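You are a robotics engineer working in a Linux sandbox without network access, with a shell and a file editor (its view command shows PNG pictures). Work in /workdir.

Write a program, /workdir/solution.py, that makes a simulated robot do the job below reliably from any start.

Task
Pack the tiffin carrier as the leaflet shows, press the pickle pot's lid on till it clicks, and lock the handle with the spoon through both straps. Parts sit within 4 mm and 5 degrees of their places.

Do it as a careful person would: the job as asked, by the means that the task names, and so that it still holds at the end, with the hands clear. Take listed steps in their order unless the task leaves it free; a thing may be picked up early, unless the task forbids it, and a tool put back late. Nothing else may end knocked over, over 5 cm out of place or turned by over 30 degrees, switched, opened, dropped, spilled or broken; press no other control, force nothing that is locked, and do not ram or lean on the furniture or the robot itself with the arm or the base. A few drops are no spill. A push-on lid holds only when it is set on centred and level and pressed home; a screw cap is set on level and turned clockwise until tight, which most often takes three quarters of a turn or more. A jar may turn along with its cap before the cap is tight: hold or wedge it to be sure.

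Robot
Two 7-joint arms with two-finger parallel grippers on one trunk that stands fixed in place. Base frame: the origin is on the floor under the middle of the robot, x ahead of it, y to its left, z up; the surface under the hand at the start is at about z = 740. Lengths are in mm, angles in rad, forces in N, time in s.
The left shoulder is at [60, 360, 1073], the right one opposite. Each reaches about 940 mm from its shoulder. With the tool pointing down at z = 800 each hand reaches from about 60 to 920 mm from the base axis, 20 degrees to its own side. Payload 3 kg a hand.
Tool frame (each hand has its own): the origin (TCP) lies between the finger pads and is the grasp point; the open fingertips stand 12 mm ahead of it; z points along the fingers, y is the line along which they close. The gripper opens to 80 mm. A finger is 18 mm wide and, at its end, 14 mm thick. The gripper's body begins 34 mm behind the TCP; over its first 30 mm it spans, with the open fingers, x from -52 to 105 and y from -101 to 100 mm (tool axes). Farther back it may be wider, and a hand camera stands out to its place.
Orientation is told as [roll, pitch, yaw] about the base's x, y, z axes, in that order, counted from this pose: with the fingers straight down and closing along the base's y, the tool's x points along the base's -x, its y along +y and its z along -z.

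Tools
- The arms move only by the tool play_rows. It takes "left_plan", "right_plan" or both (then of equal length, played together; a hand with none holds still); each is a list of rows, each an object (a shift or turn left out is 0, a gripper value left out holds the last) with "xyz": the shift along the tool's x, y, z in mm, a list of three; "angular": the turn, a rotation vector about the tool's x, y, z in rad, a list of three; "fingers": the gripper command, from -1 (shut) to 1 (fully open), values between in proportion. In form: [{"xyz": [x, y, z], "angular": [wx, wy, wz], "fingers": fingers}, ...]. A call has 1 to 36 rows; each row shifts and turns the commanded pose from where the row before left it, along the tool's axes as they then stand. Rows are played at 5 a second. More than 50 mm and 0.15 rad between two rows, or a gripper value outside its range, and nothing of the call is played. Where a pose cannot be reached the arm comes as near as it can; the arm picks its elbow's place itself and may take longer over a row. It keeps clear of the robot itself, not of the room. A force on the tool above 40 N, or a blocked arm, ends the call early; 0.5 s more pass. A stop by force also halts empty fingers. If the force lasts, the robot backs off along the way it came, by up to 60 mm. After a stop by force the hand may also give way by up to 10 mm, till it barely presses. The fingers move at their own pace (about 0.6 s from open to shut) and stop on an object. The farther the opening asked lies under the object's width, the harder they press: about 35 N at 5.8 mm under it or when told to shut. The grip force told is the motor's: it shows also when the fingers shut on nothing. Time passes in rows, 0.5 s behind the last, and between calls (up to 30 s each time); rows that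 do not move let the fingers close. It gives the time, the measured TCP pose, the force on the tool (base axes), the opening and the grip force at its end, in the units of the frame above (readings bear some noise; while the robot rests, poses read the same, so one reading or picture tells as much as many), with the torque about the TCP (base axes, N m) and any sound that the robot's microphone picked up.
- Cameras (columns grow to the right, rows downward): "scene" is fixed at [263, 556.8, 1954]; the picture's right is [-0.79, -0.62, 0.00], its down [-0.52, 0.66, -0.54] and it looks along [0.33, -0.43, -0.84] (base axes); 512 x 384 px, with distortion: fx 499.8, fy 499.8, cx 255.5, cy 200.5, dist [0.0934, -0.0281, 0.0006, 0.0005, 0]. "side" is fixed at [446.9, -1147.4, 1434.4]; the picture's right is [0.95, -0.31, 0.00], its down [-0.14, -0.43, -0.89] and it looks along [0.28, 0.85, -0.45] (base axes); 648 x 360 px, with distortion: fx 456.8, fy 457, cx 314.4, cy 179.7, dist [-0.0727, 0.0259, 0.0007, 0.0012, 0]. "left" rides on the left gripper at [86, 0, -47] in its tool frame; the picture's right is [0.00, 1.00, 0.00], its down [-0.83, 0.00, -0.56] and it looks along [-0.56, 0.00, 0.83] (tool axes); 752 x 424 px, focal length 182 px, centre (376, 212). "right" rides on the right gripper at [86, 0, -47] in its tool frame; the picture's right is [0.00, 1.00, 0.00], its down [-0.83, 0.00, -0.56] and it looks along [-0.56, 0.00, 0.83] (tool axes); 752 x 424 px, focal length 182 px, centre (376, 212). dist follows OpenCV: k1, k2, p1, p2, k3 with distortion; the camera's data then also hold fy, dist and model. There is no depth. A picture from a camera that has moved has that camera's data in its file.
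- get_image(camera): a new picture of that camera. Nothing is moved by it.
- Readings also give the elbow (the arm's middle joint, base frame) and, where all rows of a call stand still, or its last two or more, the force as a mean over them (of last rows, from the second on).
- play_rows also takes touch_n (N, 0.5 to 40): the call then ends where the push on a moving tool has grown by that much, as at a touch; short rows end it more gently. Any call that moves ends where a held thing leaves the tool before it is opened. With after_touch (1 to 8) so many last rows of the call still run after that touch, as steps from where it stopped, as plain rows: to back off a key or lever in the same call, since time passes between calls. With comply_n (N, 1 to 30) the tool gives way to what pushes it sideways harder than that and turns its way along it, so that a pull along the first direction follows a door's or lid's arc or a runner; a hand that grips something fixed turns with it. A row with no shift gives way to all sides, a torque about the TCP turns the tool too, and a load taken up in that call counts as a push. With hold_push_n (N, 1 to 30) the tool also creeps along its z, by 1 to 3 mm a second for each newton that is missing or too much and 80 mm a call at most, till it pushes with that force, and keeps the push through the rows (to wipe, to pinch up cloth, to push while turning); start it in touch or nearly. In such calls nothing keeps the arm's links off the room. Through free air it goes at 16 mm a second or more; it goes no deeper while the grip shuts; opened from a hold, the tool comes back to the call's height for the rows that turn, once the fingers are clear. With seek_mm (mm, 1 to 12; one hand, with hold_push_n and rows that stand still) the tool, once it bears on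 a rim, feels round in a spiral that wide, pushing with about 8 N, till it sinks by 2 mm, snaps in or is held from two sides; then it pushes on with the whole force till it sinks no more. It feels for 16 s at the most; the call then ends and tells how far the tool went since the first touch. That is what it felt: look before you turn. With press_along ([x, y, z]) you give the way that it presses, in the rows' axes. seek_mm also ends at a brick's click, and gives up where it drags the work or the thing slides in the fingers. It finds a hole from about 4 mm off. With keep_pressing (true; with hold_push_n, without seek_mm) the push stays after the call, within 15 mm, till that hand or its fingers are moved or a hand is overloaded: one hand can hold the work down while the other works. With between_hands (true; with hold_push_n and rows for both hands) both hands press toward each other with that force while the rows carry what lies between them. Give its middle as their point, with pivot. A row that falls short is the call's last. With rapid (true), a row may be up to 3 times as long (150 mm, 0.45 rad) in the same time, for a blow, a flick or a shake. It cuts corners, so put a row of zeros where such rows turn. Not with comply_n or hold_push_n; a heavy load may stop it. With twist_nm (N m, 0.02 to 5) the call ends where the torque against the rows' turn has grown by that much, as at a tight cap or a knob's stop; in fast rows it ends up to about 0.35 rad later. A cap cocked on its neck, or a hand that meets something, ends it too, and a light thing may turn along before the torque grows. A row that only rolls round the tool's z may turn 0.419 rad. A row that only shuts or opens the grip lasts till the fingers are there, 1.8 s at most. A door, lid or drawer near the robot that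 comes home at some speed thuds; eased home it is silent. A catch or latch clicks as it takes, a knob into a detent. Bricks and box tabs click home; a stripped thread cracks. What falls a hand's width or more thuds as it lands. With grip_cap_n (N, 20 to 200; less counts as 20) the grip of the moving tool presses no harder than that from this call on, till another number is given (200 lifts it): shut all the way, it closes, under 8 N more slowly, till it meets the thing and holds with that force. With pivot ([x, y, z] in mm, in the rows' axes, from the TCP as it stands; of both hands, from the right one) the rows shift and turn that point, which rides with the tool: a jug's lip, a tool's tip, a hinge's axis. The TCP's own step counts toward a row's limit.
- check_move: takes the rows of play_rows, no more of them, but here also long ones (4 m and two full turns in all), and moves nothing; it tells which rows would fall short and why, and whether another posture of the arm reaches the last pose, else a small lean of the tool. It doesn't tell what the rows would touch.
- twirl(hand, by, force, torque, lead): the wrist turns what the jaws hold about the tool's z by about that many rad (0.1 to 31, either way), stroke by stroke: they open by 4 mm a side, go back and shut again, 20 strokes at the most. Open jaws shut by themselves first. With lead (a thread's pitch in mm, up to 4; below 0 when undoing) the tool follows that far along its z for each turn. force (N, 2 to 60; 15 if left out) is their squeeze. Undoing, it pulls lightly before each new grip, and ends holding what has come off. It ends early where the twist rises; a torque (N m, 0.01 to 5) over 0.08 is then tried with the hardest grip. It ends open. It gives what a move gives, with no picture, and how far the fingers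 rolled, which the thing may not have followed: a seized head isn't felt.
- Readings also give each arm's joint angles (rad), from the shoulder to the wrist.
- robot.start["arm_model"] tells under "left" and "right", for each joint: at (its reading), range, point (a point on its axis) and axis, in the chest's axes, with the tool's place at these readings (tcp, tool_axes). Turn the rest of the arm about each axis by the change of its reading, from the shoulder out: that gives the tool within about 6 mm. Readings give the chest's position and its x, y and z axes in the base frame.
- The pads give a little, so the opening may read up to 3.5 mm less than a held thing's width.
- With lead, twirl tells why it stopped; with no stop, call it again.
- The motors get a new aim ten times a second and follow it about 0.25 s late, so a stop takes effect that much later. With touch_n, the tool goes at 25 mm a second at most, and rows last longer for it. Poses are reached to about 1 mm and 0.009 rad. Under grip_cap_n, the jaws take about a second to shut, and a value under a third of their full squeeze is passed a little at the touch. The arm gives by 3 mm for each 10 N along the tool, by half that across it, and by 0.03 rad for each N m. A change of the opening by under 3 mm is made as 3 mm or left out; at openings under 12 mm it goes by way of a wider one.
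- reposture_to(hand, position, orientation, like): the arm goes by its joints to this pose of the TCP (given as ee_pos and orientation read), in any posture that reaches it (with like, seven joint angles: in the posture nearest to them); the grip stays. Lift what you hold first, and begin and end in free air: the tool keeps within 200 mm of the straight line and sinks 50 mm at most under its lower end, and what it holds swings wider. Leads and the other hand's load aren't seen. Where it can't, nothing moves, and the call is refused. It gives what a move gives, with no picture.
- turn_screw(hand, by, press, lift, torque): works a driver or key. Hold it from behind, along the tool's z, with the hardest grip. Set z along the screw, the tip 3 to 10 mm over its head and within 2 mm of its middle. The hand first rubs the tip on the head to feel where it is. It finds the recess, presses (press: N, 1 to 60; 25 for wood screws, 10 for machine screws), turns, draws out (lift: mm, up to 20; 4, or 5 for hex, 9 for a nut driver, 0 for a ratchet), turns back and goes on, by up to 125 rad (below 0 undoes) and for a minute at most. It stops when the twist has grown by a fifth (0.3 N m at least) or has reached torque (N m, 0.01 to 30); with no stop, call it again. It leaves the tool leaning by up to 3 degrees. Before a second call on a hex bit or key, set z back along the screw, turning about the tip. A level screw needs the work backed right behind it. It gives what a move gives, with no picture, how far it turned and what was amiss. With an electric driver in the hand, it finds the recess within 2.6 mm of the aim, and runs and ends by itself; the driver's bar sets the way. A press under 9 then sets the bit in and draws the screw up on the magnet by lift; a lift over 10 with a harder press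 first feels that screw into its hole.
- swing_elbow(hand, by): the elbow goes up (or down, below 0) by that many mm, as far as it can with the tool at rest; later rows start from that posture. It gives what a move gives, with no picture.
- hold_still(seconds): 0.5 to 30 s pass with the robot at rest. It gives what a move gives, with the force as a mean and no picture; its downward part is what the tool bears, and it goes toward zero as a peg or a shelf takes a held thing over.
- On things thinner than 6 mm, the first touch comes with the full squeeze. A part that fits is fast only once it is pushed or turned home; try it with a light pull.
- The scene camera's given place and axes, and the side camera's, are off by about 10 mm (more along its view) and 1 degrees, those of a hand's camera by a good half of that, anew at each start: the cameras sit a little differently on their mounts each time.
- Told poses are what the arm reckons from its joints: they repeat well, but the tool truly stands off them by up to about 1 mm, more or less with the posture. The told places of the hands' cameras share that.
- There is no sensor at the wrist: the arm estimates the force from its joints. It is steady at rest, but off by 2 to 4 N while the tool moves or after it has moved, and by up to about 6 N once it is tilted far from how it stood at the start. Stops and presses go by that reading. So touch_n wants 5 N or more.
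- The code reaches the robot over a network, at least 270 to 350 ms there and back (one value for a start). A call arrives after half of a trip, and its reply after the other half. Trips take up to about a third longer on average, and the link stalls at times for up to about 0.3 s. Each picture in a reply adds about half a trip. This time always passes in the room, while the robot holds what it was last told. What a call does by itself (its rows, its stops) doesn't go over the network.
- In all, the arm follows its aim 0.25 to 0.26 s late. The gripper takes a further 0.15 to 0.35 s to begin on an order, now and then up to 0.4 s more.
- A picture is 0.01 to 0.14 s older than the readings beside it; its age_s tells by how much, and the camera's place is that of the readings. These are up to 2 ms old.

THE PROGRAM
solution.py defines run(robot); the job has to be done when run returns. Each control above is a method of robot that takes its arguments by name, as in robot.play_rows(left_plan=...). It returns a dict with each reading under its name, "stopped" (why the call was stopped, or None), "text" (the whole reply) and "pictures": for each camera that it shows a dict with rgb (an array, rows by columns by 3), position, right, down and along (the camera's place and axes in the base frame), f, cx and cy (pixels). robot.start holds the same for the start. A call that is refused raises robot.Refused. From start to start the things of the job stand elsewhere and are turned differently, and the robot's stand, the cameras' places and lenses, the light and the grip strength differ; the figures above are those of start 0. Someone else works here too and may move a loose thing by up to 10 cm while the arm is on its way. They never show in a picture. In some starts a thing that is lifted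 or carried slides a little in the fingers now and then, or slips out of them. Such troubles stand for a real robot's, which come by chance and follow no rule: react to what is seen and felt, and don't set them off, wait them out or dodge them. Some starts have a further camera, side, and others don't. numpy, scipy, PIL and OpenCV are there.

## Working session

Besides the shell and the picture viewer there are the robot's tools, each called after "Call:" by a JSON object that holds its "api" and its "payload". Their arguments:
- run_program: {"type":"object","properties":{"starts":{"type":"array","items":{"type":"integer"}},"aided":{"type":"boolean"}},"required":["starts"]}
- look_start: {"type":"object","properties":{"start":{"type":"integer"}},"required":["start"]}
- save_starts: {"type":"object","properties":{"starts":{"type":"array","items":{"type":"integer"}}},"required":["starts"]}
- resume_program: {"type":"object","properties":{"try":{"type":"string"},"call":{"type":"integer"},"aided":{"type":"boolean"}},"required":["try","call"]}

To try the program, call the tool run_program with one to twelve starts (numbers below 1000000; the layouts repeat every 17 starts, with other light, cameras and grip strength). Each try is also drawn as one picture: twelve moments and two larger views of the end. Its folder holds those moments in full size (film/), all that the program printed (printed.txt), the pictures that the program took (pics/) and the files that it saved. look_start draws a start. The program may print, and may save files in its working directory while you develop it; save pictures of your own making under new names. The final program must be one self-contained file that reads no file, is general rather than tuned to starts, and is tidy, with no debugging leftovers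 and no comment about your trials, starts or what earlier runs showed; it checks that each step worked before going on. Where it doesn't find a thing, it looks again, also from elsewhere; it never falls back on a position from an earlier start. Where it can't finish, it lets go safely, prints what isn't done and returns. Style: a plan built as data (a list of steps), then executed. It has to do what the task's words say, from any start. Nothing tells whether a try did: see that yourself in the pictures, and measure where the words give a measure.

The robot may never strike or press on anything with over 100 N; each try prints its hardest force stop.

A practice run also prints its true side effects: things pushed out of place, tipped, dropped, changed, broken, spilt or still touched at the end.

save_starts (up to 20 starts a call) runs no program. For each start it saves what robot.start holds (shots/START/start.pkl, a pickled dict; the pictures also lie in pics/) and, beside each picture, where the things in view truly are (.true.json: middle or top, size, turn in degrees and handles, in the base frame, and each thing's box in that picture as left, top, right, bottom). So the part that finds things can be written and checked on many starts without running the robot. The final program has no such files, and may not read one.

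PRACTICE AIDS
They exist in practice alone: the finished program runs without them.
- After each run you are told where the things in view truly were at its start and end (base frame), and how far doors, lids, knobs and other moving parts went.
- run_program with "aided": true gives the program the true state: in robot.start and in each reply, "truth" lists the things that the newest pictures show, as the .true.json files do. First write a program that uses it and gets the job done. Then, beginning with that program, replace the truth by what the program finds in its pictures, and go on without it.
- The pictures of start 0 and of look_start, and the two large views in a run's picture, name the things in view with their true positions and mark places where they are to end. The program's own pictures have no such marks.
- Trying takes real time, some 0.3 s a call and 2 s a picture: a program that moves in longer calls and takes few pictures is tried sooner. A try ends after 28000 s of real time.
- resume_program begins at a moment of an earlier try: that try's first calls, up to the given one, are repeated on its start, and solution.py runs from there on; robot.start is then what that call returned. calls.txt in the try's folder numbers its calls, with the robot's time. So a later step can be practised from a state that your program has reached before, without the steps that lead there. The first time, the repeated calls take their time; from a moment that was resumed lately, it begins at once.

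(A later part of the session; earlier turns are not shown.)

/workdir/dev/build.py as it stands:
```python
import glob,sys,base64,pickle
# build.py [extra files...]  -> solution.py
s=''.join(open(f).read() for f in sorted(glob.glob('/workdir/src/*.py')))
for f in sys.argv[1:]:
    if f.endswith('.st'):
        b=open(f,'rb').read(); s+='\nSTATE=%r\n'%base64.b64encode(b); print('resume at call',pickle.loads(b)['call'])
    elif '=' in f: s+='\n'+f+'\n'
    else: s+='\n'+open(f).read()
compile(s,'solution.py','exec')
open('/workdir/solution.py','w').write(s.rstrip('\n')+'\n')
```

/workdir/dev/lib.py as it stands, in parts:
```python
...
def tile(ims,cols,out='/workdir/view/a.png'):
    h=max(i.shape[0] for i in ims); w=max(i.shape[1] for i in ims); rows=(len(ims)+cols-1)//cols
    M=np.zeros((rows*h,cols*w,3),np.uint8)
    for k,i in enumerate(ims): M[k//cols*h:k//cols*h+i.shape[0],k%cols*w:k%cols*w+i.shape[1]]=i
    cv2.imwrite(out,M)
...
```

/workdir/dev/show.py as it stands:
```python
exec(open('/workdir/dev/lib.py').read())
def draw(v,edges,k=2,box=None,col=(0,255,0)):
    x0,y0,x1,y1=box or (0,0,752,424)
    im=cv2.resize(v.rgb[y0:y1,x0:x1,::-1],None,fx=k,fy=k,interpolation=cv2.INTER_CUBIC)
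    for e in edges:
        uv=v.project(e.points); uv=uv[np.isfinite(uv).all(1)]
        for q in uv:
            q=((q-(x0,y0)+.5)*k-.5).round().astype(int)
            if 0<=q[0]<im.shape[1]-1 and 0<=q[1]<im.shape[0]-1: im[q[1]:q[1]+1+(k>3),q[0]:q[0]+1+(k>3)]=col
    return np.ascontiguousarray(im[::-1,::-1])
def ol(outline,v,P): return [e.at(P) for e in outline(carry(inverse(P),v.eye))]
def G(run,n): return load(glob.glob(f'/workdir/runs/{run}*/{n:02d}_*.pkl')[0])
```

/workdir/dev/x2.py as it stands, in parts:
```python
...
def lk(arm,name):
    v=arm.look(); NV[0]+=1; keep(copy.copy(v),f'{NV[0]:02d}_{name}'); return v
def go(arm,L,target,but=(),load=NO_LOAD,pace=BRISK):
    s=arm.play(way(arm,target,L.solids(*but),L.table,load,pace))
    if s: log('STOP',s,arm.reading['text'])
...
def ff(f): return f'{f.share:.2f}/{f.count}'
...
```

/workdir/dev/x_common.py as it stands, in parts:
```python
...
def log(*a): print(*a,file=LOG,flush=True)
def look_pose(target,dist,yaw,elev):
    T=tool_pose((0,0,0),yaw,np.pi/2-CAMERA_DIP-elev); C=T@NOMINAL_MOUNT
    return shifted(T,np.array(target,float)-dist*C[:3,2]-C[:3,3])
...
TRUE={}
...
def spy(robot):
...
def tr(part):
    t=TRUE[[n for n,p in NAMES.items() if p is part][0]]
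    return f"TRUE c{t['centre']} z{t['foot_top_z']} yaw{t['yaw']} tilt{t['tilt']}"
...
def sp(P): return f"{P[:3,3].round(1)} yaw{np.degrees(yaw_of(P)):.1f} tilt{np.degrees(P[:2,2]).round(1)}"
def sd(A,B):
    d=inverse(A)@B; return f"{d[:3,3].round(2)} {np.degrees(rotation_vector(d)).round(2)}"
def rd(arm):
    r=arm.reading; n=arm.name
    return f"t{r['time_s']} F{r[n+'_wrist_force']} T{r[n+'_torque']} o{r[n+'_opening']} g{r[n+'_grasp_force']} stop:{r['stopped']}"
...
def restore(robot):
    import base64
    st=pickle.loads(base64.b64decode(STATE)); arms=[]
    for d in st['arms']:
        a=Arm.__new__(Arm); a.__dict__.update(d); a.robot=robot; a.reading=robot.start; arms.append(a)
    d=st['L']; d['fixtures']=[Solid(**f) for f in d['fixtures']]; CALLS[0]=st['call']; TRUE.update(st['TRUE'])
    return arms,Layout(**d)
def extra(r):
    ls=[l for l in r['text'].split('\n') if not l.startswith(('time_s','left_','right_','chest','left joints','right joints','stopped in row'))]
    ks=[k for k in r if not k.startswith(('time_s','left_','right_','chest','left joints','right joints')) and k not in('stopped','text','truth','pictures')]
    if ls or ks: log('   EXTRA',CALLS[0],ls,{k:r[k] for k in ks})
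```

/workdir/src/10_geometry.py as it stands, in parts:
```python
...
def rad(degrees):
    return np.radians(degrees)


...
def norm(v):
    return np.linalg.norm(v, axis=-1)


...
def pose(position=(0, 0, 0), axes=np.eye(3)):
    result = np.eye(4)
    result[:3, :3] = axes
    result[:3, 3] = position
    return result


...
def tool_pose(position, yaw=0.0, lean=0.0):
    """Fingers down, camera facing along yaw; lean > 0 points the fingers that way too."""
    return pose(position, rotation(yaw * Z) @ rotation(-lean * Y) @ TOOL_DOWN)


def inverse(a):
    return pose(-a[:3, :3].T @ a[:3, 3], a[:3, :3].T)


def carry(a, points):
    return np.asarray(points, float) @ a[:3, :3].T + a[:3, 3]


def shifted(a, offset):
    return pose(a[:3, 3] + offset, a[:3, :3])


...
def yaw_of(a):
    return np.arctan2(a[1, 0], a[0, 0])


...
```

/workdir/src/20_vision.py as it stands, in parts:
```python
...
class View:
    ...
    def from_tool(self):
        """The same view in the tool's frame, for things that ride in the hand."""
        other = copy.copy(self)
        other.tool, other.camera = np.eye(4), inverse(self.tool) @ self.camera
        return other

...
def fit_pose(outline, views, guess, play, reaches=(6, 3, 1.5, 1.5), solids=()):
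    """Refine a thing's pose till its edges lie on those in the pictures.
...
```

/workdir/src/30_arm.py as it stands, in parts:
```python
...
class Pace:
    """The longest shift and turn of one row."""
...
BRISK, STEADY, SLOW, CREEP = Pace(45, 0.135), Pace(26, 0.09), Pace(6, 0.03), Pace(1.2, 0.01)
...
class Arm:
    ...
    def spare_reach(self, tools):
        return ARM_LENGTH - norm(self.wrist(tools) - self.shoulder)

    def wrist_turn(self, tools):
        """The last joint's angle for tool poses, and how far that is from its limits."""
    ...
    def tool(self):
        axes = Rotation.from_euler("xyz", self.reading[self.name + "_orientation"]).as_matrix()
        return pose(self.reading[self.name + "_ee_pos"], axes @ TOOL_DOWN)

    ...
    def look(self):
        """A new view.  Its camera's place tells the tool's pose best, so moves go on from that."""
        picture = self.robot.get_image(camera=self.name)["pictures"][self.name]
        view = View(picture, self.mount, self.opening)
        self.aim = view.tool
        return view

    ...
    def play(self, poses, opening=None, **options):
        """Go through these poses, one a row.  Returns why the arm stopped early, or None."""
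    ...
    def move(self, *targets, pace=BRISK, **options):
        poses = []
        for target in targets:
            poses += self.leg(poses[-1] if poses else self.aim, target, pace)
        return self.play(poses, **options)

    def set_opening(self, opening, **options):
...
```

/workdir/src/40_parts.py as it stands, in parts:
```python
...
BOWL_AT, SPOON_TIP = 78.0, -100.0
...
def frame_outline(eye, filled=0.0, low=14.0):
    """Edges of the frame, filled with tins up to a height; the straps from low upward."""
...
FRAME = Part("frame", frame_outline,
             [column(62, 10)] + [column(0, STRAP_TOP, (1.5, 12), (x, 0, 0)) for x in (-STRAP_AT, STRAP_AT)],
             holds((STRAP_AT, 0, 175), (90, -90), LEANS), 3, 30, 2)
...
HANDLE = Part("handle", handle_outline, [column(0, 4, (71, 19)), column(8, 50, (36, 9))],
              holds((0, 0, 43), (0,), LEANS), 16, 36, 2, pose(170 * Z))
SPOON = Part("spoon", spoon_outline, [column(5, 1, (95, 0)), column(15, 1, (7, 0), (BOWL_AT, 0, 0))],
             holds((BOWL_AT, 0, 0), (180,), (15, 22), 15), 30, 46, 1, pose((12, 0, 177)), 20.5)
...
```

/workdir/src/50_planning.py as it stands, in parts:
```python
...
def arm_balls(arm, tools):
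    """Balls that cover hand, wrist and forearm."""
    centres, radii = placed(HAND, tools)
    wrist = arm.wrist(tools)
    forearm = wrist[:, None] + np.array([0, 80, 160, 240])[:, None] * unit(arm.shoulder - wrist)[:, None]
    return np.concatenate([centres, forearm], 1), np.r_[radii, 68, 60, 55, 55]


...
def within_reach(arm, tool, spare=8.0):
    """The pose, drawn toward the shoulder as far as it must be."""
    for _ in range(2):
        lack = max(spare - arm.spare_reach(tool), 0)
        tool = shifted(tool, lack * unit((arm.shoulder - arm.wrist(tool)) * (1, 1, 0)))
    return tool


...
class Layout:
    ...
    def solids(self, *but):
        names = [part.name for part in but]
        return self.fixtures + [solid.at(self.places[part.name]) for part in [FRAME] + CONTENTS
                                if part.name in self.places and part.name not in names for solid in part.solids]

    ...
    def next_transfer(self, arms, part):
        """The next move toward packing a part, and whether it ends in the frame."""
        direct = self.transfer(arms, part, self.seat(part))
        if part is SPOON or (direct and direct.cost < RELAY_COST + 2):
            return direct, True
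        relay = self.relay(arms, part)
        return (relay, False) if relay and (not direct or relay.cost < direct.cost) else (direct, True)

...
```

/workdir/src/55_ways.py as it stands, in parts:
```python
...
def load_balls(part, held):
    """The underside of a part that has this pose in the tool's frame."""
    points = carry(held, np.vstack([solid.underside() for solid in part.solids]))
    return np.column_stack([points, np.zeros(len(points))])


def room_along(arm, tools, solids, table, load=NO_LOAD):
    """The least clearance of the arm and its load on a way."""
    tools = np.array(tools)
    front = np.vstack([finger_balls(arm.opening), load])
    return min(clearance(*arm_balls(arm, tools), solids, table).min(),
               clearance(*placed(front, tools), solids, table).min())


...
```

View /workdir/view/a.png

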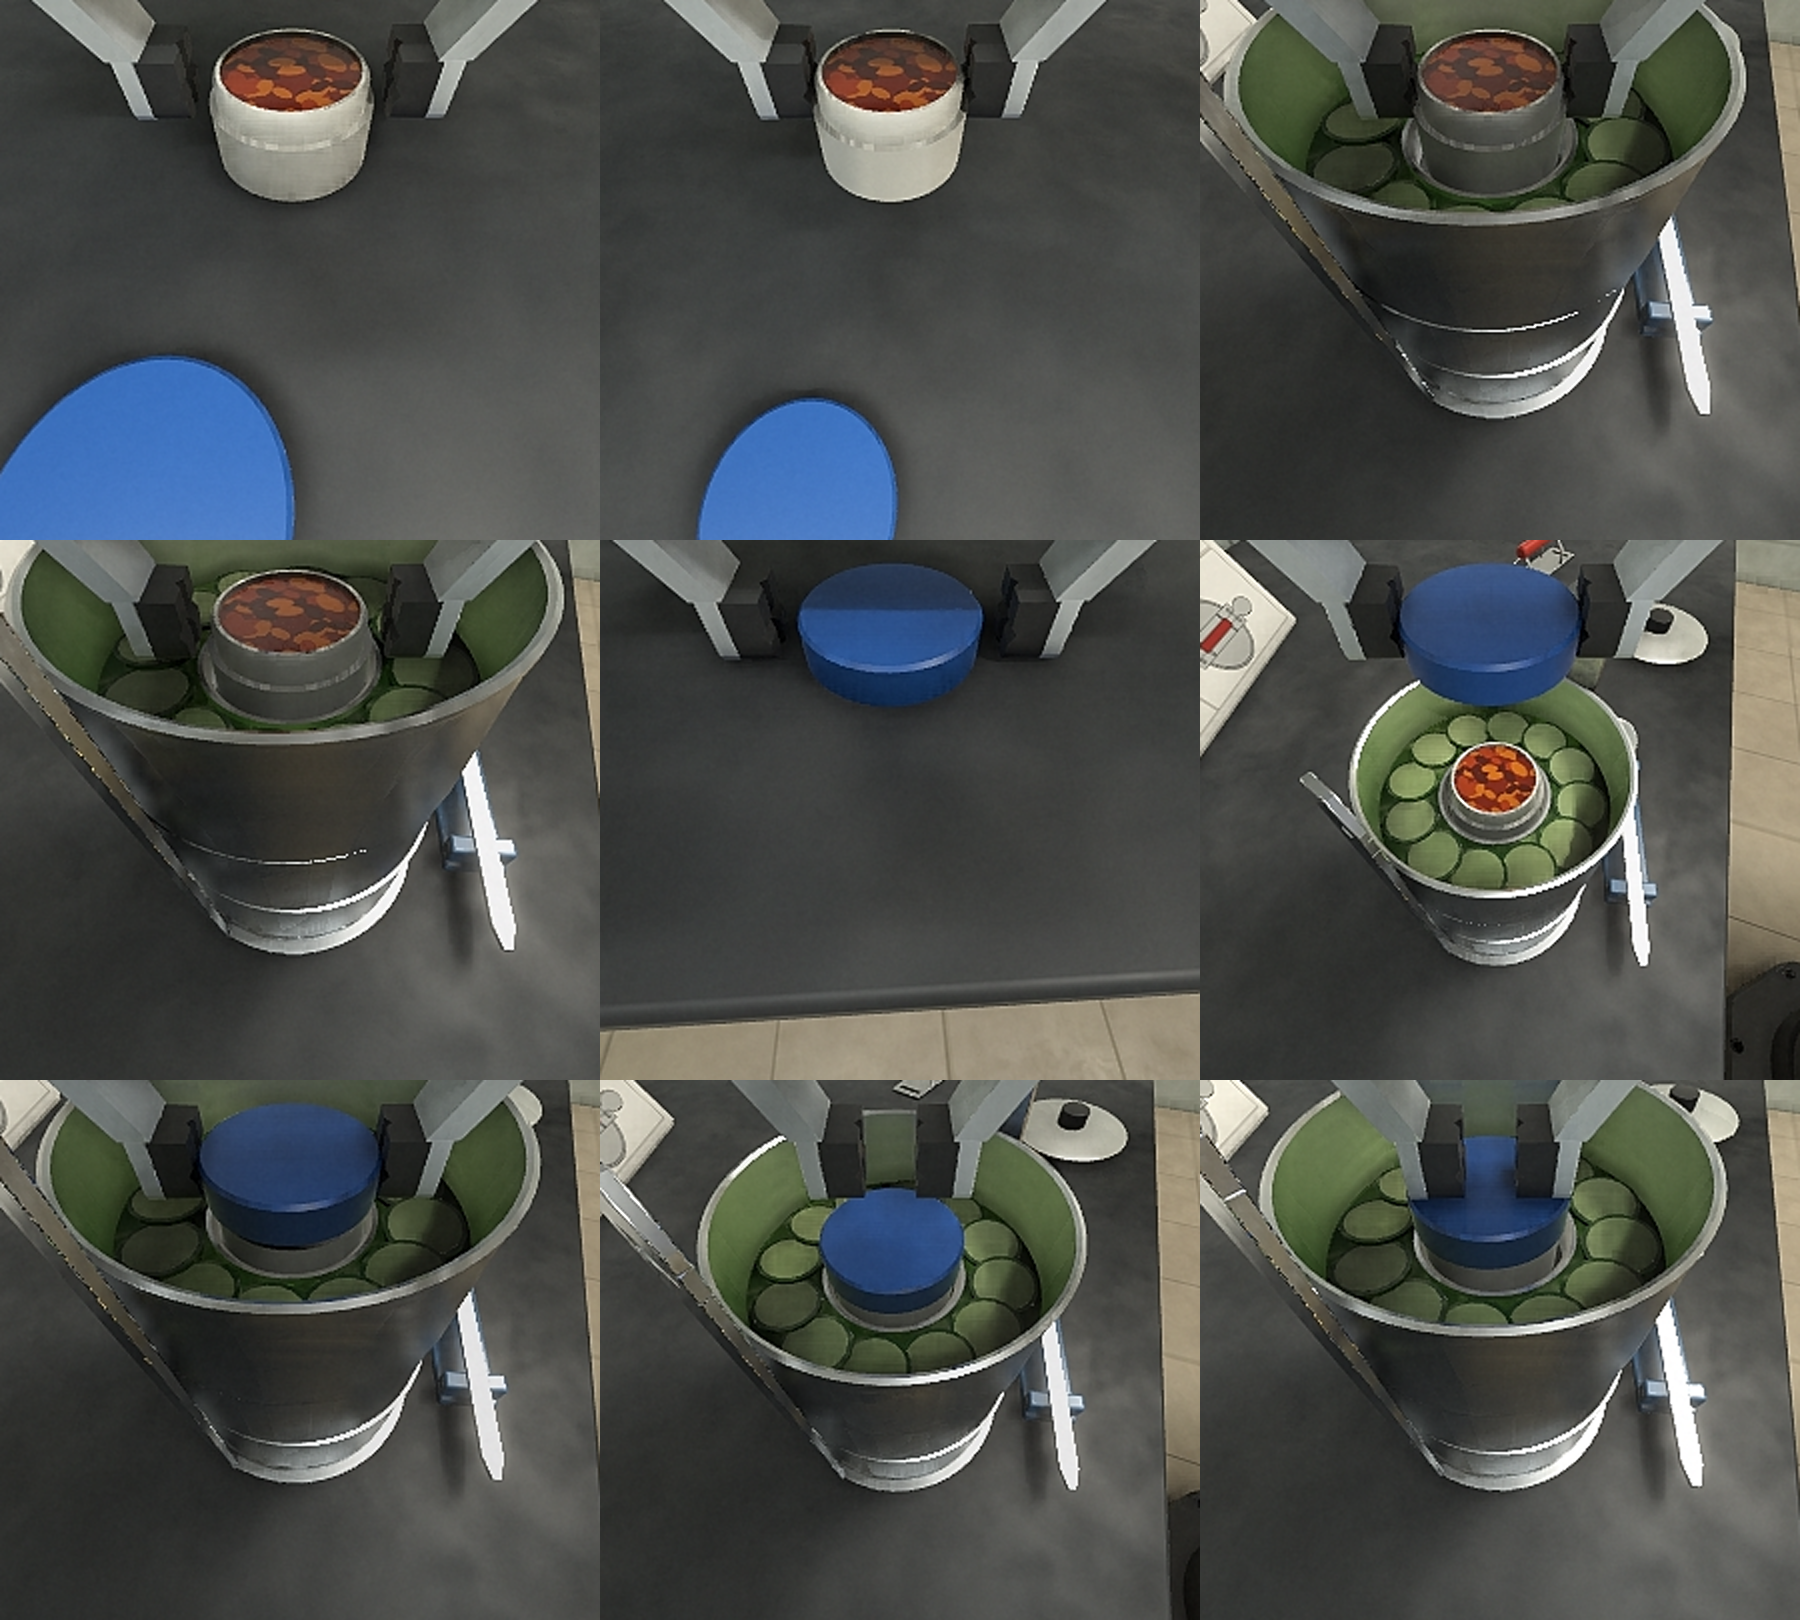

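Call:
{"api": "resume_program", "payload": {"try": "010_start0", "call": 168, "aided": true}}

```text
start 0: the program ran to its end; ended at 364 s after 47 calls; force stops 0; side effects: none; picture: runs/011_start0/film.png
truly, at the start (base frame, mm): tiffin frame middle [831.0, -1.0, 837.0], turned -177.0 degrees; chicken rice tin middle [651.0, 153.0, 766.0], turned -88.0 degrees; curry tin middle [831.0, -208.0, 766.0], turned 103.0 degrees; salad tin middle [846.0, 207.0, 766.0], turned 78.0 degrees; pickle pot middle [746.0, 353.0, 754.0], turned 118.0 degrees; tiffin lid middle [661.0, -288.0, 754.0], turned -31.0 degrees; tiffin handle middle [830.0, -376.0, 765.0], turned 74.0 degrees; tiffin spoon middle [653.0, -28.0, 759.0], turned -75.0 degrees; pickle pot lid middle [656.0, 379.0, 746.0], turned -33.0 degrees; spoon rest middle [653.0, -28.0, 749.0], turned -75.0 degrees
truly, at the end (base frame, mm): tiffin frame middle [733.0, 39.0, 837.0], turned -110.0 degrees; chicken rice tin middle [732.0, 39.0, 770.0], turned -91.0 degrees; curry tin middle [734.0, 39.0, 816.0], turned 130.0 degrees; salad tin middle [732.0, 41.0, 862.0], turned 41.0 degrees; pickle pot middle [732.0, 43.0, 860.0], turned 50.0 degrees; tiffin lid middle [661.0, -288.0, 754.0], turned -31.0 degrees; tiffin handle middle [830.0, -376.0, 765.0], turned 74.0 degrees; tiffin spoon middle [653.0, -28.0, 759.0], turned -75.0 degrees; pickle pot lid middle [732.0, 43.0, 872.0], turned -100.0 degrees
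```

```bash
cd /workdir && cut -c1-220 runs/011_start0/log.txt | grep -E "EXTRA|touch|^[0-9]+ t|near|open"; sed -n 195,212p runs/011_start0/calls.txt
```

```text
near t328.2 F[0.6, -1.4, 1.2] T[-0.01, -0.06, 0.09] o46.6 g35.5 stop:None
   EXTRA 189 [] {'stopped in row 7 (left hand)': "the force on the tool changed by as much as was asked; the commanded pose now lies on the row's line, as far along as the tool got"}
touch t331.0 F[0.6, -0.7, 2.5] T[0.13, 0.15, 0.24] o46.6 g35.2 stop:stopped in row 7 (left hand)
open t334.1 F[0.2, -0.1, 1.6] T[0.23, 0.02, 0.21] o59.7 g0.0 stop:None
   EXTRA 199 ['heard: snap'] {'heard': 'snap', 'stopped in row 6 (left hand)': "the force on the tool changed by as much as was asked; the commanded pose now lies on the row's line, as far along as the tool got"}
touch t343.2 F[0.2, 1.7, 1.0] T[-0.1, 0.11, 0.12] o13.9 g0.1 stop:stopped in row 6 (left hand):  [730.1  43.1 890.2] yaw110.2 tilt[-0.3  1.1]
8 t345.0 F[-0.4, 1.1, 8.5] T[-0.08, 0.1, 0.05] o13.9 g0.2 stop:None [729.7  43.8 890. ] yaw110.1 tilt[-0.3  1.3] TRUE c[732.0, 42.0, 872.0] z[866.0, 878.0] yaw-100.0 tilt0 ['stopped', 'text', 'time_s', 'chest position', 
14 t347.2 F[-2.7, 2.3, 14.8] T[-0.1, 0.15, 0.03] o13.9 g0.1 stop:None [730.4  43.7 889.9] yaw110.1 tilt[-0.2  1.1] TRUE c[732.0, 42.0, 872.0] z[866.0, 878.0] yaw-100.0 tilt0 ['stopped', 'text', 'time_s', 'chest position'
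20 t349.5 F[-1.3, 2.3, 19.5] T[-0.1, 0.12, 0.03] o13.9 g0.0 stop:None [730.9  43.4 889.5] yaw110.1 tilt[-0.1  1. ] TRUE c[733.0, 42.0, 872.0] z[866.0, 878.0] yaw-100.0 tilt0 ['stopped', 'text', 'time_s', 'chest position'
26 t351.8 F[-3.3, 3.0, 25.6] T[-0.1, 0.19, 0.06] o13.9 g0.3 stop:None [731.4  43.  889.4] yaw110.2 tilt[0.1 1. ] TRUE c[734.0, 42.0, 872.0] z[866.0, 877.0] yaw-100.0 tilt0 ['stopped', 'text', 'time_s', 'chest position', 
30 t354.1 F[-3.4, 2.0, 29.8] T[-0.1, 0.25, 0.09] o13.9 g0.6 stop:None [731.9  42.9 889.3] yaw110.1 tilt[-0.1  0.7] TRUE c[734.0, 41.0, 872.0] z[866.0, 877.0] yaw-100.0 tilt0 ['stopped', 'text', 'time_s', 'chest position'
195 337.5 s play_rows
196 338.7 s play_rows
197 339.0 s get_image
198 341.2 s play_rows
199 343.2 s play_rows
200 345.0 s play_rows
201 345.3 s get_image
202 347.2 s play_rows
203 347.6 s get_image
204 349.5 s play_rows
205 349.8 s get_image
206 351.8 s play_rows
207 352.2 s get_image
208 354.1 s play_rows
209 354.4 s get_image
210 356.2 s play_rows
211 356.5 s get_image
212 357.8 s play_rows
```

```bash
cd /workdir && sed -i "s/'chest','left joints','right joints')) and k not in/'chest','left joints','right joints','stopped')) and k not in/" dev/x_common.py && cat > dev/x3.py <<'EOF'
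def run(robot):
    robot=spy(robot); arms,L=restore(robot); part=SPOON
    T,d=L.next_transfer(arms,part); arm=T.arm
    log(arm.name,T.cost,sp(T.target))
    src=T.source; tool=src@T.grip
    arm.play([arm.aim],part.gape)
    go(arm,L,within_reach(arm,shifted(tool,110*Z))); vs=[lk(arm,'a')]
    arm.move(shifted(tool,45*Z)); vs.append(lk(arm,'b'))
    f=fit_pose(part.outline,vs,src,(8,8,3,0,0,.1)); log('src',sp(f.place),ff(f),tr(part))
    src=f.place; tool=src@T.grip
    arm.move(shifted(tool,25*Z),pace=STEADY); s=arm.move(tool,pace=SLOW,touch_n=8); log('down',rd(arm))
    v=lk(arm,'c')
    arm.set_opening(0); log('shut',rd(arm))
    H0=inverse(T.grip)
    def inhand(v):
        f=fit_pose(part.outline,[v.from_tool()],H0,(3,3,3,.03,.1,.05)); log('held',sd(H0,f.place),'tip',carry(inverse(H0)@f.place,SPOON_TIP*X),ff(f),tr(part)); return f.place
    inhand(lk(arm,'d'))
    arm.move(shifted(arm.aim,40*Z),pace=SLOW)
    held=inhand(lk(arm,'e')); tgt=T.target
    def at(tipx,dz=0): return tgt@pose((tipx+88,0,dz))
    go(arm,L,at(110,20)@inverse(held),[part],load_balls(part,held),STEADY)
    held=inhand(lk(arm,'f'))
    for x in (85,70,40,0,-45,-70,-88):
        s=arm.move(at(x)@inverse(held),pace=SLOW if x>80 else Pace(3,.01),touch_n=6); log(x,rd(arm)[:120])
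        held=inhand(lk(arm,'g')); log('   ',tr(HANDLE),tr(FRAME))
        if s: break
    else:
        arm.set_opening(part.gape); lk(arm,'h'); log(tr(part))
        arm.move(shifted(arm.aim,40*Z),pace=STEADY); lk(arm,'i'); log(tr(part))
        for a in arms: go(a,L,tool_pose((420,a.side*450,1080)))
EOF
python3 dev/build.py dev/x_common.py dev/x2.py dev/x3.py runs/010_start0/state_7.st
```

```text
resume at call 272
```

Call:
{"api": "resume_program", "payload": {"try": "010_start0", "call": 272, "aided": true}}

```text
start 0: the program ran to its end; ended at 482 s after 25 calls; force stops 0; side effects: tf spoon is still touched; picture: runs/012_start0/film.png
truly, at the start (base frame, mm): tiffin frame middle [831.0, -1.0, 837.0], turned -177.0 degrees; chicken rice tin middle [651.0, 153.0, 766.0], turned -88.0 degrees; curry tin middle [831.0, -208.0, 766.0], turned 103.0 degrees; salad tin middle [846.0, 207.0, 766.0], turned 78.0 degrees; pickle pot middle [746.0, 353.0, 754.0], turned 118.0 degrees; tiffin lid middle [661.0, -288.0, 754.0], turned -31.0 degrees; tiffin handle middle [830.0, -376.0, 765.0], turned 74.0 degrees; tiffin spoon middle [653.0, -28.0, 759.0], turned -75.0 degrees; pickle pot lid middle [656.0, 379.0, 746.0], turned -33.0 degrees; spoon rest middle [653.0, -28.0, 749.0], turned -75.0 degrees
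truly, at the end (base frame, mm): tiffin frame middle [733.0, 43.0, 837.0], turned -111.0 degrees; chicken rice tin middle [733.0, 43.0, 770.0], turned -92.0 degrees; curry tin middle [733.0, 42.0, 816.0], turned 129.0 degrees; salad tin middle [732.0, 43.0, 862.0], turned 39.0 degrees; pickle pot middle [731.0, 41.0, 860.0], turned 47.0 degrees; tiffin lid middle [731.0, 43.0, 896.0], turned 9.0 degrees; tiffin handle middle [723.0, 47.0, 943.0], turned 69.0 degrees; tiffin spoon middle [710.0, -21.0, 934.0], turned -106.0 degrees; pickle pot lid middle [731.0, 41.0, 872.0], turned -103.0 degrees; spoon rest middle [653.0, -28.0, 749.0], turned -75.0 degrees
```

```bash
cd /workdir && cut -c1-220 runs/012_start0/log.txt; ls runs/012_start0/*.pkl | xargs -n1 basename | tr '\n' ' '; python3 - <<'EOF'
exec(open('/workdir/dev/show.py').read())
ims=[draw(G('012',n),[],2,(256,130,496,400)) for n in (5,6,7,8,9,10)]
tile(ims,3)
EOF
```

```text
right 4.5697074015267525 [728.5  29.1 917. ] yaw-110.0 tilt[0. 0.]
src [655.1 -29.5 763.2] yaw-75.5 tilt[0. 0.] 0.91/284 TRUE c[653.0, -28.0, 759.0] z[756.0, 761.0] yaw-75.0 tilt0
down t452.2 F[1.3, -0.6, 1.0] T[-0.09, 0.03, 0.27] o46.0 g0.0 stop:None
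shut t455.9 F[1.1, -0.6, 1.2] T[-0.11, 0.02, 0.27] o27.3 g34.7 stop:None
held [ 1.74 -0.57 -1.22] [ 0.72 -0.09  0.69] tip [-98.25  -1.77  -1.39] 0.75/99 TRUE c[653.0, -28.0, 759.0] z[756.0, 762.0] yaw-75.0 tilt0
held [ 0.14 -0.77 -1.13] [0.2  0.09 0.39] tip [-99.85  -1.46  -0.98] 0.62/83 TRUE c[654.0, -28.0, 799.0] z[796.0, 802.0] yaw-75.0 tilt0
held [-0.69  1.59  0.27] [ 0.56  0.93 -0.23] tip [-100.68    1.98    1.89] 0.57/76 TRUE c[660.0, -155.0, 933.0] z[930.0, 936.0] yaw-110.0 tilt0
85 t465.8 F[0.5, -1.1, -0.1] T[-0.03, -0.04, 0.11] o27.3 g35.6 stop:None
held [ 0.02 -0.83  0.34] [-0.34  0.92 -0.37] tip [-99.96  -0.18   1.95] 0.42/53 TRUE c[666.0, -132.0, 912.0] z[908.0, 916.0] yaw-109.0 tilt1
    TRUE c[733.0, 41.0, 935.0] z[910.0, 960.0] yaw70.0 tilt0 TRUE c[733.0, 39.0, 837.0] z[740.0, 935.0] yaw-110.0 tilt0
70 t468.7 F[-0.2, -4.1, -1.2] T[-0.06, -0.08, 0.13] o27.3 g35.3 stop:None
held [ 0.03 -1.31  0.38] [0.7  0.91 1.44] tip [-99.92  -3.83   1.96] 0.38/48 TRUE c[674.0, -119.0, 912.0] z[907.0, 917.0] yaw-109.0 tilt1
    TRUE c[733.0, 41.0, 935.0] z[910.0, 960.0] yaw70.0 tilt0 TRUE c[733.0, 39.0, 837.0] z[740.0, 935.0] yaw-110.0 tilt0
40 t472.4 F[-1.0, -4.5, -1.5] T[0.23, -0.19, 0.18] o27.2 g34.9 stop:None
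held [ 0.15 -0.05 -1.98] [-0.33 -1.87 -1.05] tip [-99.78   1.76  -5.26] 0.27/36 TRUE c[685.0, -90.0, 920.0] z[907.0, 932.0] yaw-111.0 tilt6
    TRUE c[748.0, 71.0, 942.0] z[905.0, 979.0] yaw70.0 tilt10 TRUE c[741.0, 55.0, 846.0] z[738.0, 954.0] yaw-110.0 tilt10
0 t477.5 F[1.2, 0.8, -3.0] T[-0.2, -0.02, 0.17] o26.0 g34.7 stop:None
held [ 0.24 -1.6   0.65] [-0.87 -1.85 -3.44] tip [-99.53   4.37  -2.62] 0.64/85 TRUE c[698.0, -52.0, 931.0] z[902.0, 961.0] yaw-108.0 tilt16
    TRUE c[731.0, 46.0, 950.0] z[916.0, 983.0] yaw68.0 tilt7 TRUE c[733.0, 43.0, 837.0] z[740.0, 935.0] yaw-112.0 tilt0
-45 t481.7 F[-2.2, -0.3, -0.6] T[-0.1, -0.12, 0.25] o25.9 g34.8 stop:stopped in row 14 (right hand): the force on the tool c
held [ 0.49 -3.54 -0.  ] [-0.34 -0.91 -1.18] tip [-99.48  -1.48  -1.6 ] 0.33/40 TRUE c[710.0, -21.0, 934.0] z[900.0, 968.0] yaw-106.0 tilt19
    TRUE c[723.0, 47.0, 943.0] z[910.0, 977.0] yaw69.0 tilt27 TRUE c[733.0, 43.0, 837.0] z[740.0, 935.0] yaw-111.0 tilt0
01_a.pkl 02_b.pkl 03_c.pkl 04_d.pkl 05_e.pkl 06_f.pkl 07_g.pkl 08_g.pkl 09_g.pkl 10_g.pkl 11_g.pkl 
```

View /workdir/view/a.png

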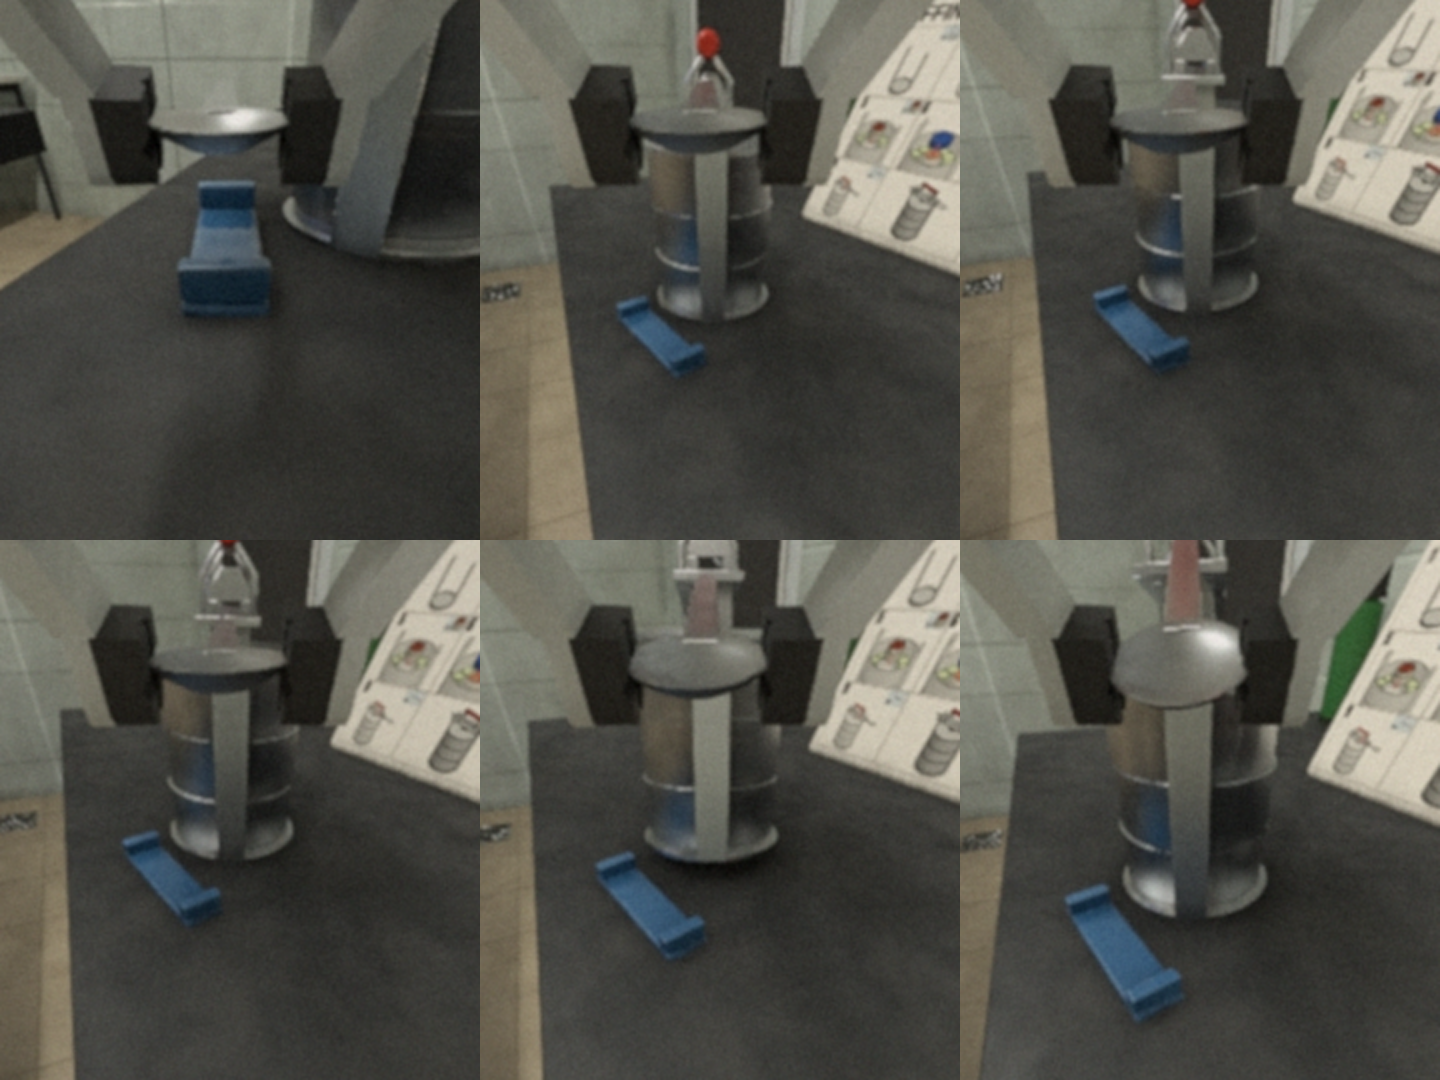

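```bash
cd /workdir && cat > dev/x3.py <<'EOF'
def run(robot):
    robot=spy(robot); arms,L=restore(robot); part=SPOON
    T,d=L.next_transfer(arms,part); arm=T.arm; obs=arms[0]
    src=T.source; tool=src@T.grip
    arm.play([arm.aim],part.gape)
    go(arm,L,within_reach(arm,shifted(tool,110*Z))); vs=[arm.look()]
    arm.move(shifted(tool,45*Z)); vs.append(arm.look())
    f=fit_pose(part.outline,vs,src,(8,8,3,0,0,.1)); log('src',sp(f.place),ff(f),tr(part))
    src=f.place; tool=src@T.grip
    arm.move(shifted(tool,25*Z),pace=STEADY); s=arm.move(tool,pace=SLOW,touch_n=8); log('down',rd(arm))
    arm.look(); arm.set_opening(0); log('shut',rd(arm))
    held=inverse(T.grip)
    arm.move(shifted(arm.aim,40*Z),pace=SLOW); tgt=T.target
    def at(tipx,dz=0): return tgt@pose((tipx+88,0,dz))
    go(arm,L,at(110,20)@inverse(held),[part],load_balls(part,held),STEADY)
    arm.move(at(80,2)@inverse(held),pace=SLOW); v=lk(arm,'own'); log(tr(part)); log('nominal',sp(v.tool@held))
    F=tgt@inverse(SPOON.seat); obs.play([obs.aim],80)
    side=yaw_of(F)+np.pi/2
    def views(x):
        vs=[]
        for el,az,d in ((8,0,170),(25,0,160),(45,0,160),(70,0,170),(45,-30,170)):
            p=look_pose(carry(F,(x,0,177)),d,side+rad(az),rad(el))
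            other=arm_balls(arm,arm.aim[None]); mine=arm_balls(obs,p[None])
            log(el,az,obs.spare_reach(p),obs.wrist_turn(p),'room',room_along(obs,[p],L.solids(SPOON),740),(norm(other[0][0][:,None]-mine[0][0][None])-other[1][:,None]-mine[1][None]).min())
            go(obs,L,p,[part]); vs.append(lk(obs,f'o{el}'))
        return vs
    vs=views(60)
    sp0=v.tool@held
    f=fit_pose(spoon_outline,vs,sp0,(3,3,3,.03,.05,.03)); log('spoon',sd(sp0,f.place),ff(f),tr(part))
    H=F@HANDLE.seat
    g=fit_pose(handle_outline,vs,H,(3,3,3,.03,.03,.03)); log('handle',sd(H,g.place),ff(g),tr(HANDLE))
    h=fit_pose(lambda e:frame_outline(e,150,150),vs,F,(3,3,3,0,0,.03)); log('frame',sd(F,h.place),ff(h),tr(FRAME))
    pickle.dump((F,sp0),open('F.pk','wb'))
    F2=pose(h.place[:3,3],h.place[:3,:3]); held=inverse(v.tool)@F@inverse(F2)@f.place
    arm.move(at(80)@inverse(held),pace=SLOW); lk(arm,'own'); log(tr(part))
    for x in (66,55,0,-45):
        arm.move(at(x)@inverse(held),pace=Pace(3,.01)); lk(obs,'m'); log(x,tr(part),tr(HANDLE),tr(FRAME))
        if TRUE['tiffin frame']['tilt']>0: return
    lk(arm,'own'); views(-50)
    for x in (-66,-88):
        arm.move(at(x)@inverse(held),pace=Pace(3,.01)); lk(obs,'m'); log(x,tr(part),tr(HANDLE),tr(FRAME))
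        if TRUE['tiffin frame']['tilt']>0: return
    arm.set_opening(part.gape); lk(arm,'h'); log(tr(part))
    arm.move(shifted(arm.aim,40*Z),pace=STEADY); lk(arm,'i'); log(tr(part))
    go(arm,L,tool_pose((420,-450,1080))); views(0); go(obs,L,tool_pose((420,450,1080)))
EOF
python3 dev/build.py dev/x_common.py dev/x2.py dev/x3.py runs/010_start0/state_7.st
```

```text
resume at call 272
```

Call:
{"api": "resume_program", "payload": {"try": "010_start0", "call": 272, "aided": true}}

```text
start 0: the program ran to its end; ended at 542 s after 67 calls; force stops 0; side effects: none; picture: runs/013_start0/film.png
truly, at the start (base frame, mm): tiffin frame middle [831.0, -1.0, 837.0], turned -177.0 degrees; chicken rice tin middle [651.0, 153.0, 766.0], turned -88.0 degrees; curry tin middle [831.0, -208.0, 766.0], turned 103.0 degrees; salad tin middle [846.0, 207.0, 766.0], turned 78.0 degrees; pickle pot middle [746.0, 353.0, 754.0], turned 118.0 degrees; tiffin lid middle [661.0, -288.0, 754.0], turned -31.0 degrees; tiffin handle middle [830.0, -376.0, 765.0], turned 74.0 degrees; tiffin spoon middle [653.0, -28.0, 759.0], turned -75.0 degrees; pickle pot lid middle [656.0, 379.0, 746.0], turned -33.0 degrees; spoon rest middle [653.0, -28.0, 749.0], turned -75.0 degrees
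truly, at the end (base frame, mm): tiffin frame middle [733.0, 39.0, 837.0], turned -110.0 degrees; chicken rice tin middle [732.0, 39.0, 770.0], turned -91.0 degrees; curry tin middle [733.0, 39.0, 816.0], turned 129.0 degrees; salad tin middle [732.0, 41.0, 862.0], turned 40.0 degrees; tiffin lid middle [732.0, 40.0, 896.0], turned 10.0 degrees; tiffin handle middle [732.0, 41.0, 935.0], turned 70.0 degrees; tiffin spoon middle [727.0, 28.0, 915.0], turned -110.0 degrees
```

```bash
cd /workdir && cut -c1-250 runs/013_start0/log.txt; ls runs/013_start0/*.pkl | xargs -n1 basename | tr '\n' ' '
```

```text
src [655.1 -29.4 763.2] yaw-75.5 tilt[0. 0.] 0.92/288 TRUE c[653.0, -28.0, 759.0] z[756.0, 761.0] yaw-75.0 tilt0
down t452.2 F[1.3, -0.8, 0.9] T[-0.16, 0.13, 0.19] o46.0 g0.0 stop:None
shut t456.0 F[1.3, -0.9, 0.9] T[-0.17, 0.12, 0.19] o27.3 g34.7 stop:None
TRUE c[672.0, -127.0, 913.0] z[910.0, 917.0] yaw-110.0 tilt0
nominal [ 671.7 -128.6  918.4] yaw-109.8 tilt[ 0.  -0.2]
8 0 251.00414290338227 (np.float64(0.3356198547127469), np.float64(1.7413801452872528)) room 49.19914292754614 92.58571730456042
25 0 190.42355094287132 (np.float64(0.23105093934612042), np.float64(1.8459490606538793)) room 29.599182718863055 81.81921954878113
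45 0 99.90595592734496 (np.float64(0.18505149104409457), np.float64(1.8919485089559052)) room 27.858496685884134 73.69435916679143
70 0 -28.950449113313766 (np.float64(0.17237899561719217), np.float64(1.9046210043828076)) room 37.29348794254997 78.92829432147066
   EXTRA 294 ['left hand out of reach, approached as far as the arm can: row 5 (row 5: the arm is stretched; short by 19.0 mm and 0.052 rad)'] {'left hand out of reach, approached as far as the arm can': 'row 5 (row 5: the arm is stretched; short by 
STOP fell short time_s: 476.9
left_ee_pos: [708.3, -13.9, 1008.6]
left_orientation: [-0.004, 0.197, -0.351]
left_wrist_force: [-0.3, -0.5, 1.7]
left_torque: [0.31, -0.02, 0.11]
left_opening: 79.9
left_grasp_force: 0.0
left_joint angles: [0.438, 1.068, 0.237, 0.532, -0.164, 1.745, 0.209]
left_elbow: [338.2, 209.1, 1154.9]
left hand out of reach, approached as far as the arm can: row 5 (row 5: the arm is stretched; short by 19.0 mm and 0.052 rad)
right_ee_pos: [644.2, -202.1, 917.1]
right_orientation: [0.0, -0.264, 1.225]
right_wrist_force: [1.2, -0.3, -2.3]
right_torque: [0.1, -0.02, 0.2]
right_opening: 27.3
right_grasp_force: 35.2
right_joint angles: [-0.138, 0.342, 0.379, 2.115, 0.182, 0.574, -1.161]
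right_elbow: [241.0, -353.9, 1345.2]
left joints allow a turn about the tool's z of: [3.84, -1.92]
chest position: [0.2, -0.1, 1073.0]
chest axes: [[1.0, 0.0, -0.0001], [0.0, 1.0, 0.0001], [0.0001, -0.0001, 1.0]]
45 -30 102.15810941134555 (np.float64(-0.3747860925622286), np.float64(2.4517860925622283)) room 34.41174054489363 112.56391187978281
spoon [-2.2  -1.73 -3.73] [ 0.25  0.03 -0.55] 0.79/619 TRUE c[671.0, -127.0, 913.0] z[910.0, 916.0] yaw-110.0 tilt0
handle [-1.6  -0.97 -0.13] [-0.21  0.12 -0.16] 0.75/860 TRUE c[733.0, 41.0, 935.0] z[910.0, 960.0] yaw70.0 tilt0
frame [ 0.08 -0.16 -0.24] [ 0.    0.   -0.49] 0.86/522 TRUE c[733.0, 39.0, 837.0] z[740.0, 935.0] yaw-110.0 tilt0
TRUE c[671.0, -129.0, 915.0] z[912.0, 918.0] yaw-111.0 tilt0
66 TRUE c[675.0, -116.0, 916.0] z[912.0, 919.0] yaw-110.0 tilt0 TRUE c[733.0, 41.0, 935.0] z[910.0, 960.0] yaw70.0 tilt0 TRUE c[733.0, 39.0, 837.0] z[740.0, 935.0] yaw-110.0 tilt0
55 TRUE c[678.0, -106.0, 916.0] z[912.0, 919.0] yaw-110.0 tilt0 TRUE c[733.0, 41.0, 935.0] z[910.0, 960.0] yaw70.0 tilt0 TRUE c[733.0, 39.0, 837.0] z[740.0, 935.0] yaw-110.0 tilt0
0 TRUE c[697.0, -54.0, 916.0] z[913.0, 920.0] yaw-110.0 tilt0 TRUE c[733.0, 41.0, 935.0] z[910.0, 960.0] yaw70.0 tilt0 TRUE c[733.0, 39.0, 837.0] z[740.0, 935.0] yaw-110.0 tilt0
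-45 TRUE c[712.0, -12.0, 917.0] z[913.0, 920.0] yaw-110.0 tilt0 TRUE c[732.0, 41.0, 935.0] z[910.0, 960.0] yaw70.0 tilt0 TRUE c[733.0, 39.0, 837.0] z[740.0, 935.0] yaw-110.0 tilt0
8 0 264.81815952472584 (np.float64(0.05384619046752559), np.float64(2.023153809532474)) room 49.211910636629206 79.91287296324955
25 0 203.7687772678421 (np.float64(0.03633463513131452), np.float64(2.040665364868685)) room 29.591860522496134 71.15104638886852
45 0 111.68764536120557 (np.float64(0.02891659504356814), np.float64(2.0480834049564316)) room 27.83121394070536 61.68345406890188
70 0 -19.13146282870764 (np.float64(0.02689611814730397), np.float64(2.0501038818526958)) room 37.26226619502302 67.40796698989135
   EXTRA 315 ['left hand out of reach, approached as far as the arm can: row 5 (row 5: the arm is stretched; short by 10.0 mm and 0.052 rad)'] {'left hand out of reach, approached as far as the arm can': 'row 5 (row 5: the arm is stretched; short by 
45 -30 108.74414098644718 (np.float64(-0.5308214991426918), np.float64(2.6078214991426916)) room 43.769291244883206 101.46097123625248
-66 TRUE c[719.0, 7.0, 915.0] z[912.0, 918.0] yaw-110.0 tilt0 TRUE c[732.0, 41.0, 935.0] z[910.0, 960.0] yaw70.0 tilt0 TRUE c[733.0, 39.0, 837.0] z[740.0, 935.0] yaw-110.0 tilt0
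-88 TRUE c[727.0, 28.0, 915.0] z[912.0, 918.0] yaw-110.0 tilt0 TRUE c[732.0, 41.0, 935.0] z[910.0, 960.0] yaw70.0 tilt0 TRUE c[733.0, 39.0, 837.0] z[740.0, 935.0] yaw-110.0 tilt0
TRUE c[727.0, 28.0, 915.0] z[912.0, 918.0] yaw-110.0 tilt0
TRUE c[727.0, 28.0, 915.0] z[912.0, 918.0] yaw-110.0 tilt0
8 0 261.02912403428115 (np.float64(0.1857844705525007), np.float64(1.891215529447499)) room 50.063651371670986 372.3018696823801
25 0 200.09832794360693 (np.float64(0.12608796589449134), np.float64(1.9509120341055084)) room 30.687428930972224 371.1336265948155
45 0 108.4517938262153 (np.float64(0.10052489069369552), np.float64(1.9764751093063042)) room 28.52109289303168 377.6047244182005
70 0 -21.822846588109655 (np.float64(0.09353988493180121), np.float64(1.9834601150681985)) room 37.33726125551548 400.80867737539774
   EXTRA 335 ['left hand out of reach, approached as far as the arm can: row 5 (row 5: the arm is stretched; short by 12.0 mm and 0.052 rad)'] {'left hand out of reach, approached as far as the arm can': 'row 5 (row 5: the arm is stretched; short by 
45 -30 107.88776815490132 (np.float64(-0.4595273791400454), np.float64(2.536527379140045)) room 35.65673503875432 399.3459457443213
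01_own.pkl 02_o8.pkl 03_o25.pkl 04_o45.pkl 05_o70.pkl 06_o45.pkl 07_own.pkl 08_m.pkl 09_m.pkl 10_m.pkl 11_m.pkl 12_own.pkl 13_o8.pkl 14_o25.pkl 15_o45.pkl 16_o70.pkl 17_o45.pkl 18_m.pkl 19_m.pkl 20_h.pkl 21_i.pkl 22_o8.pkl 23_o25.pkl 24_o45.pkl 25_o70.pkl 26_o45.pkl 
```

```bash
cd /workdir && python3 - <<'EOF'
exec(open('/workdir/dev/show.py').read())
ims=[draw(G('013',n),[],2,(216,130,536,290)) for n in (2,13,3,14,4,15,5,16,6,17)]
tile(ims,2)
EOF
```

```text
(no output)
```

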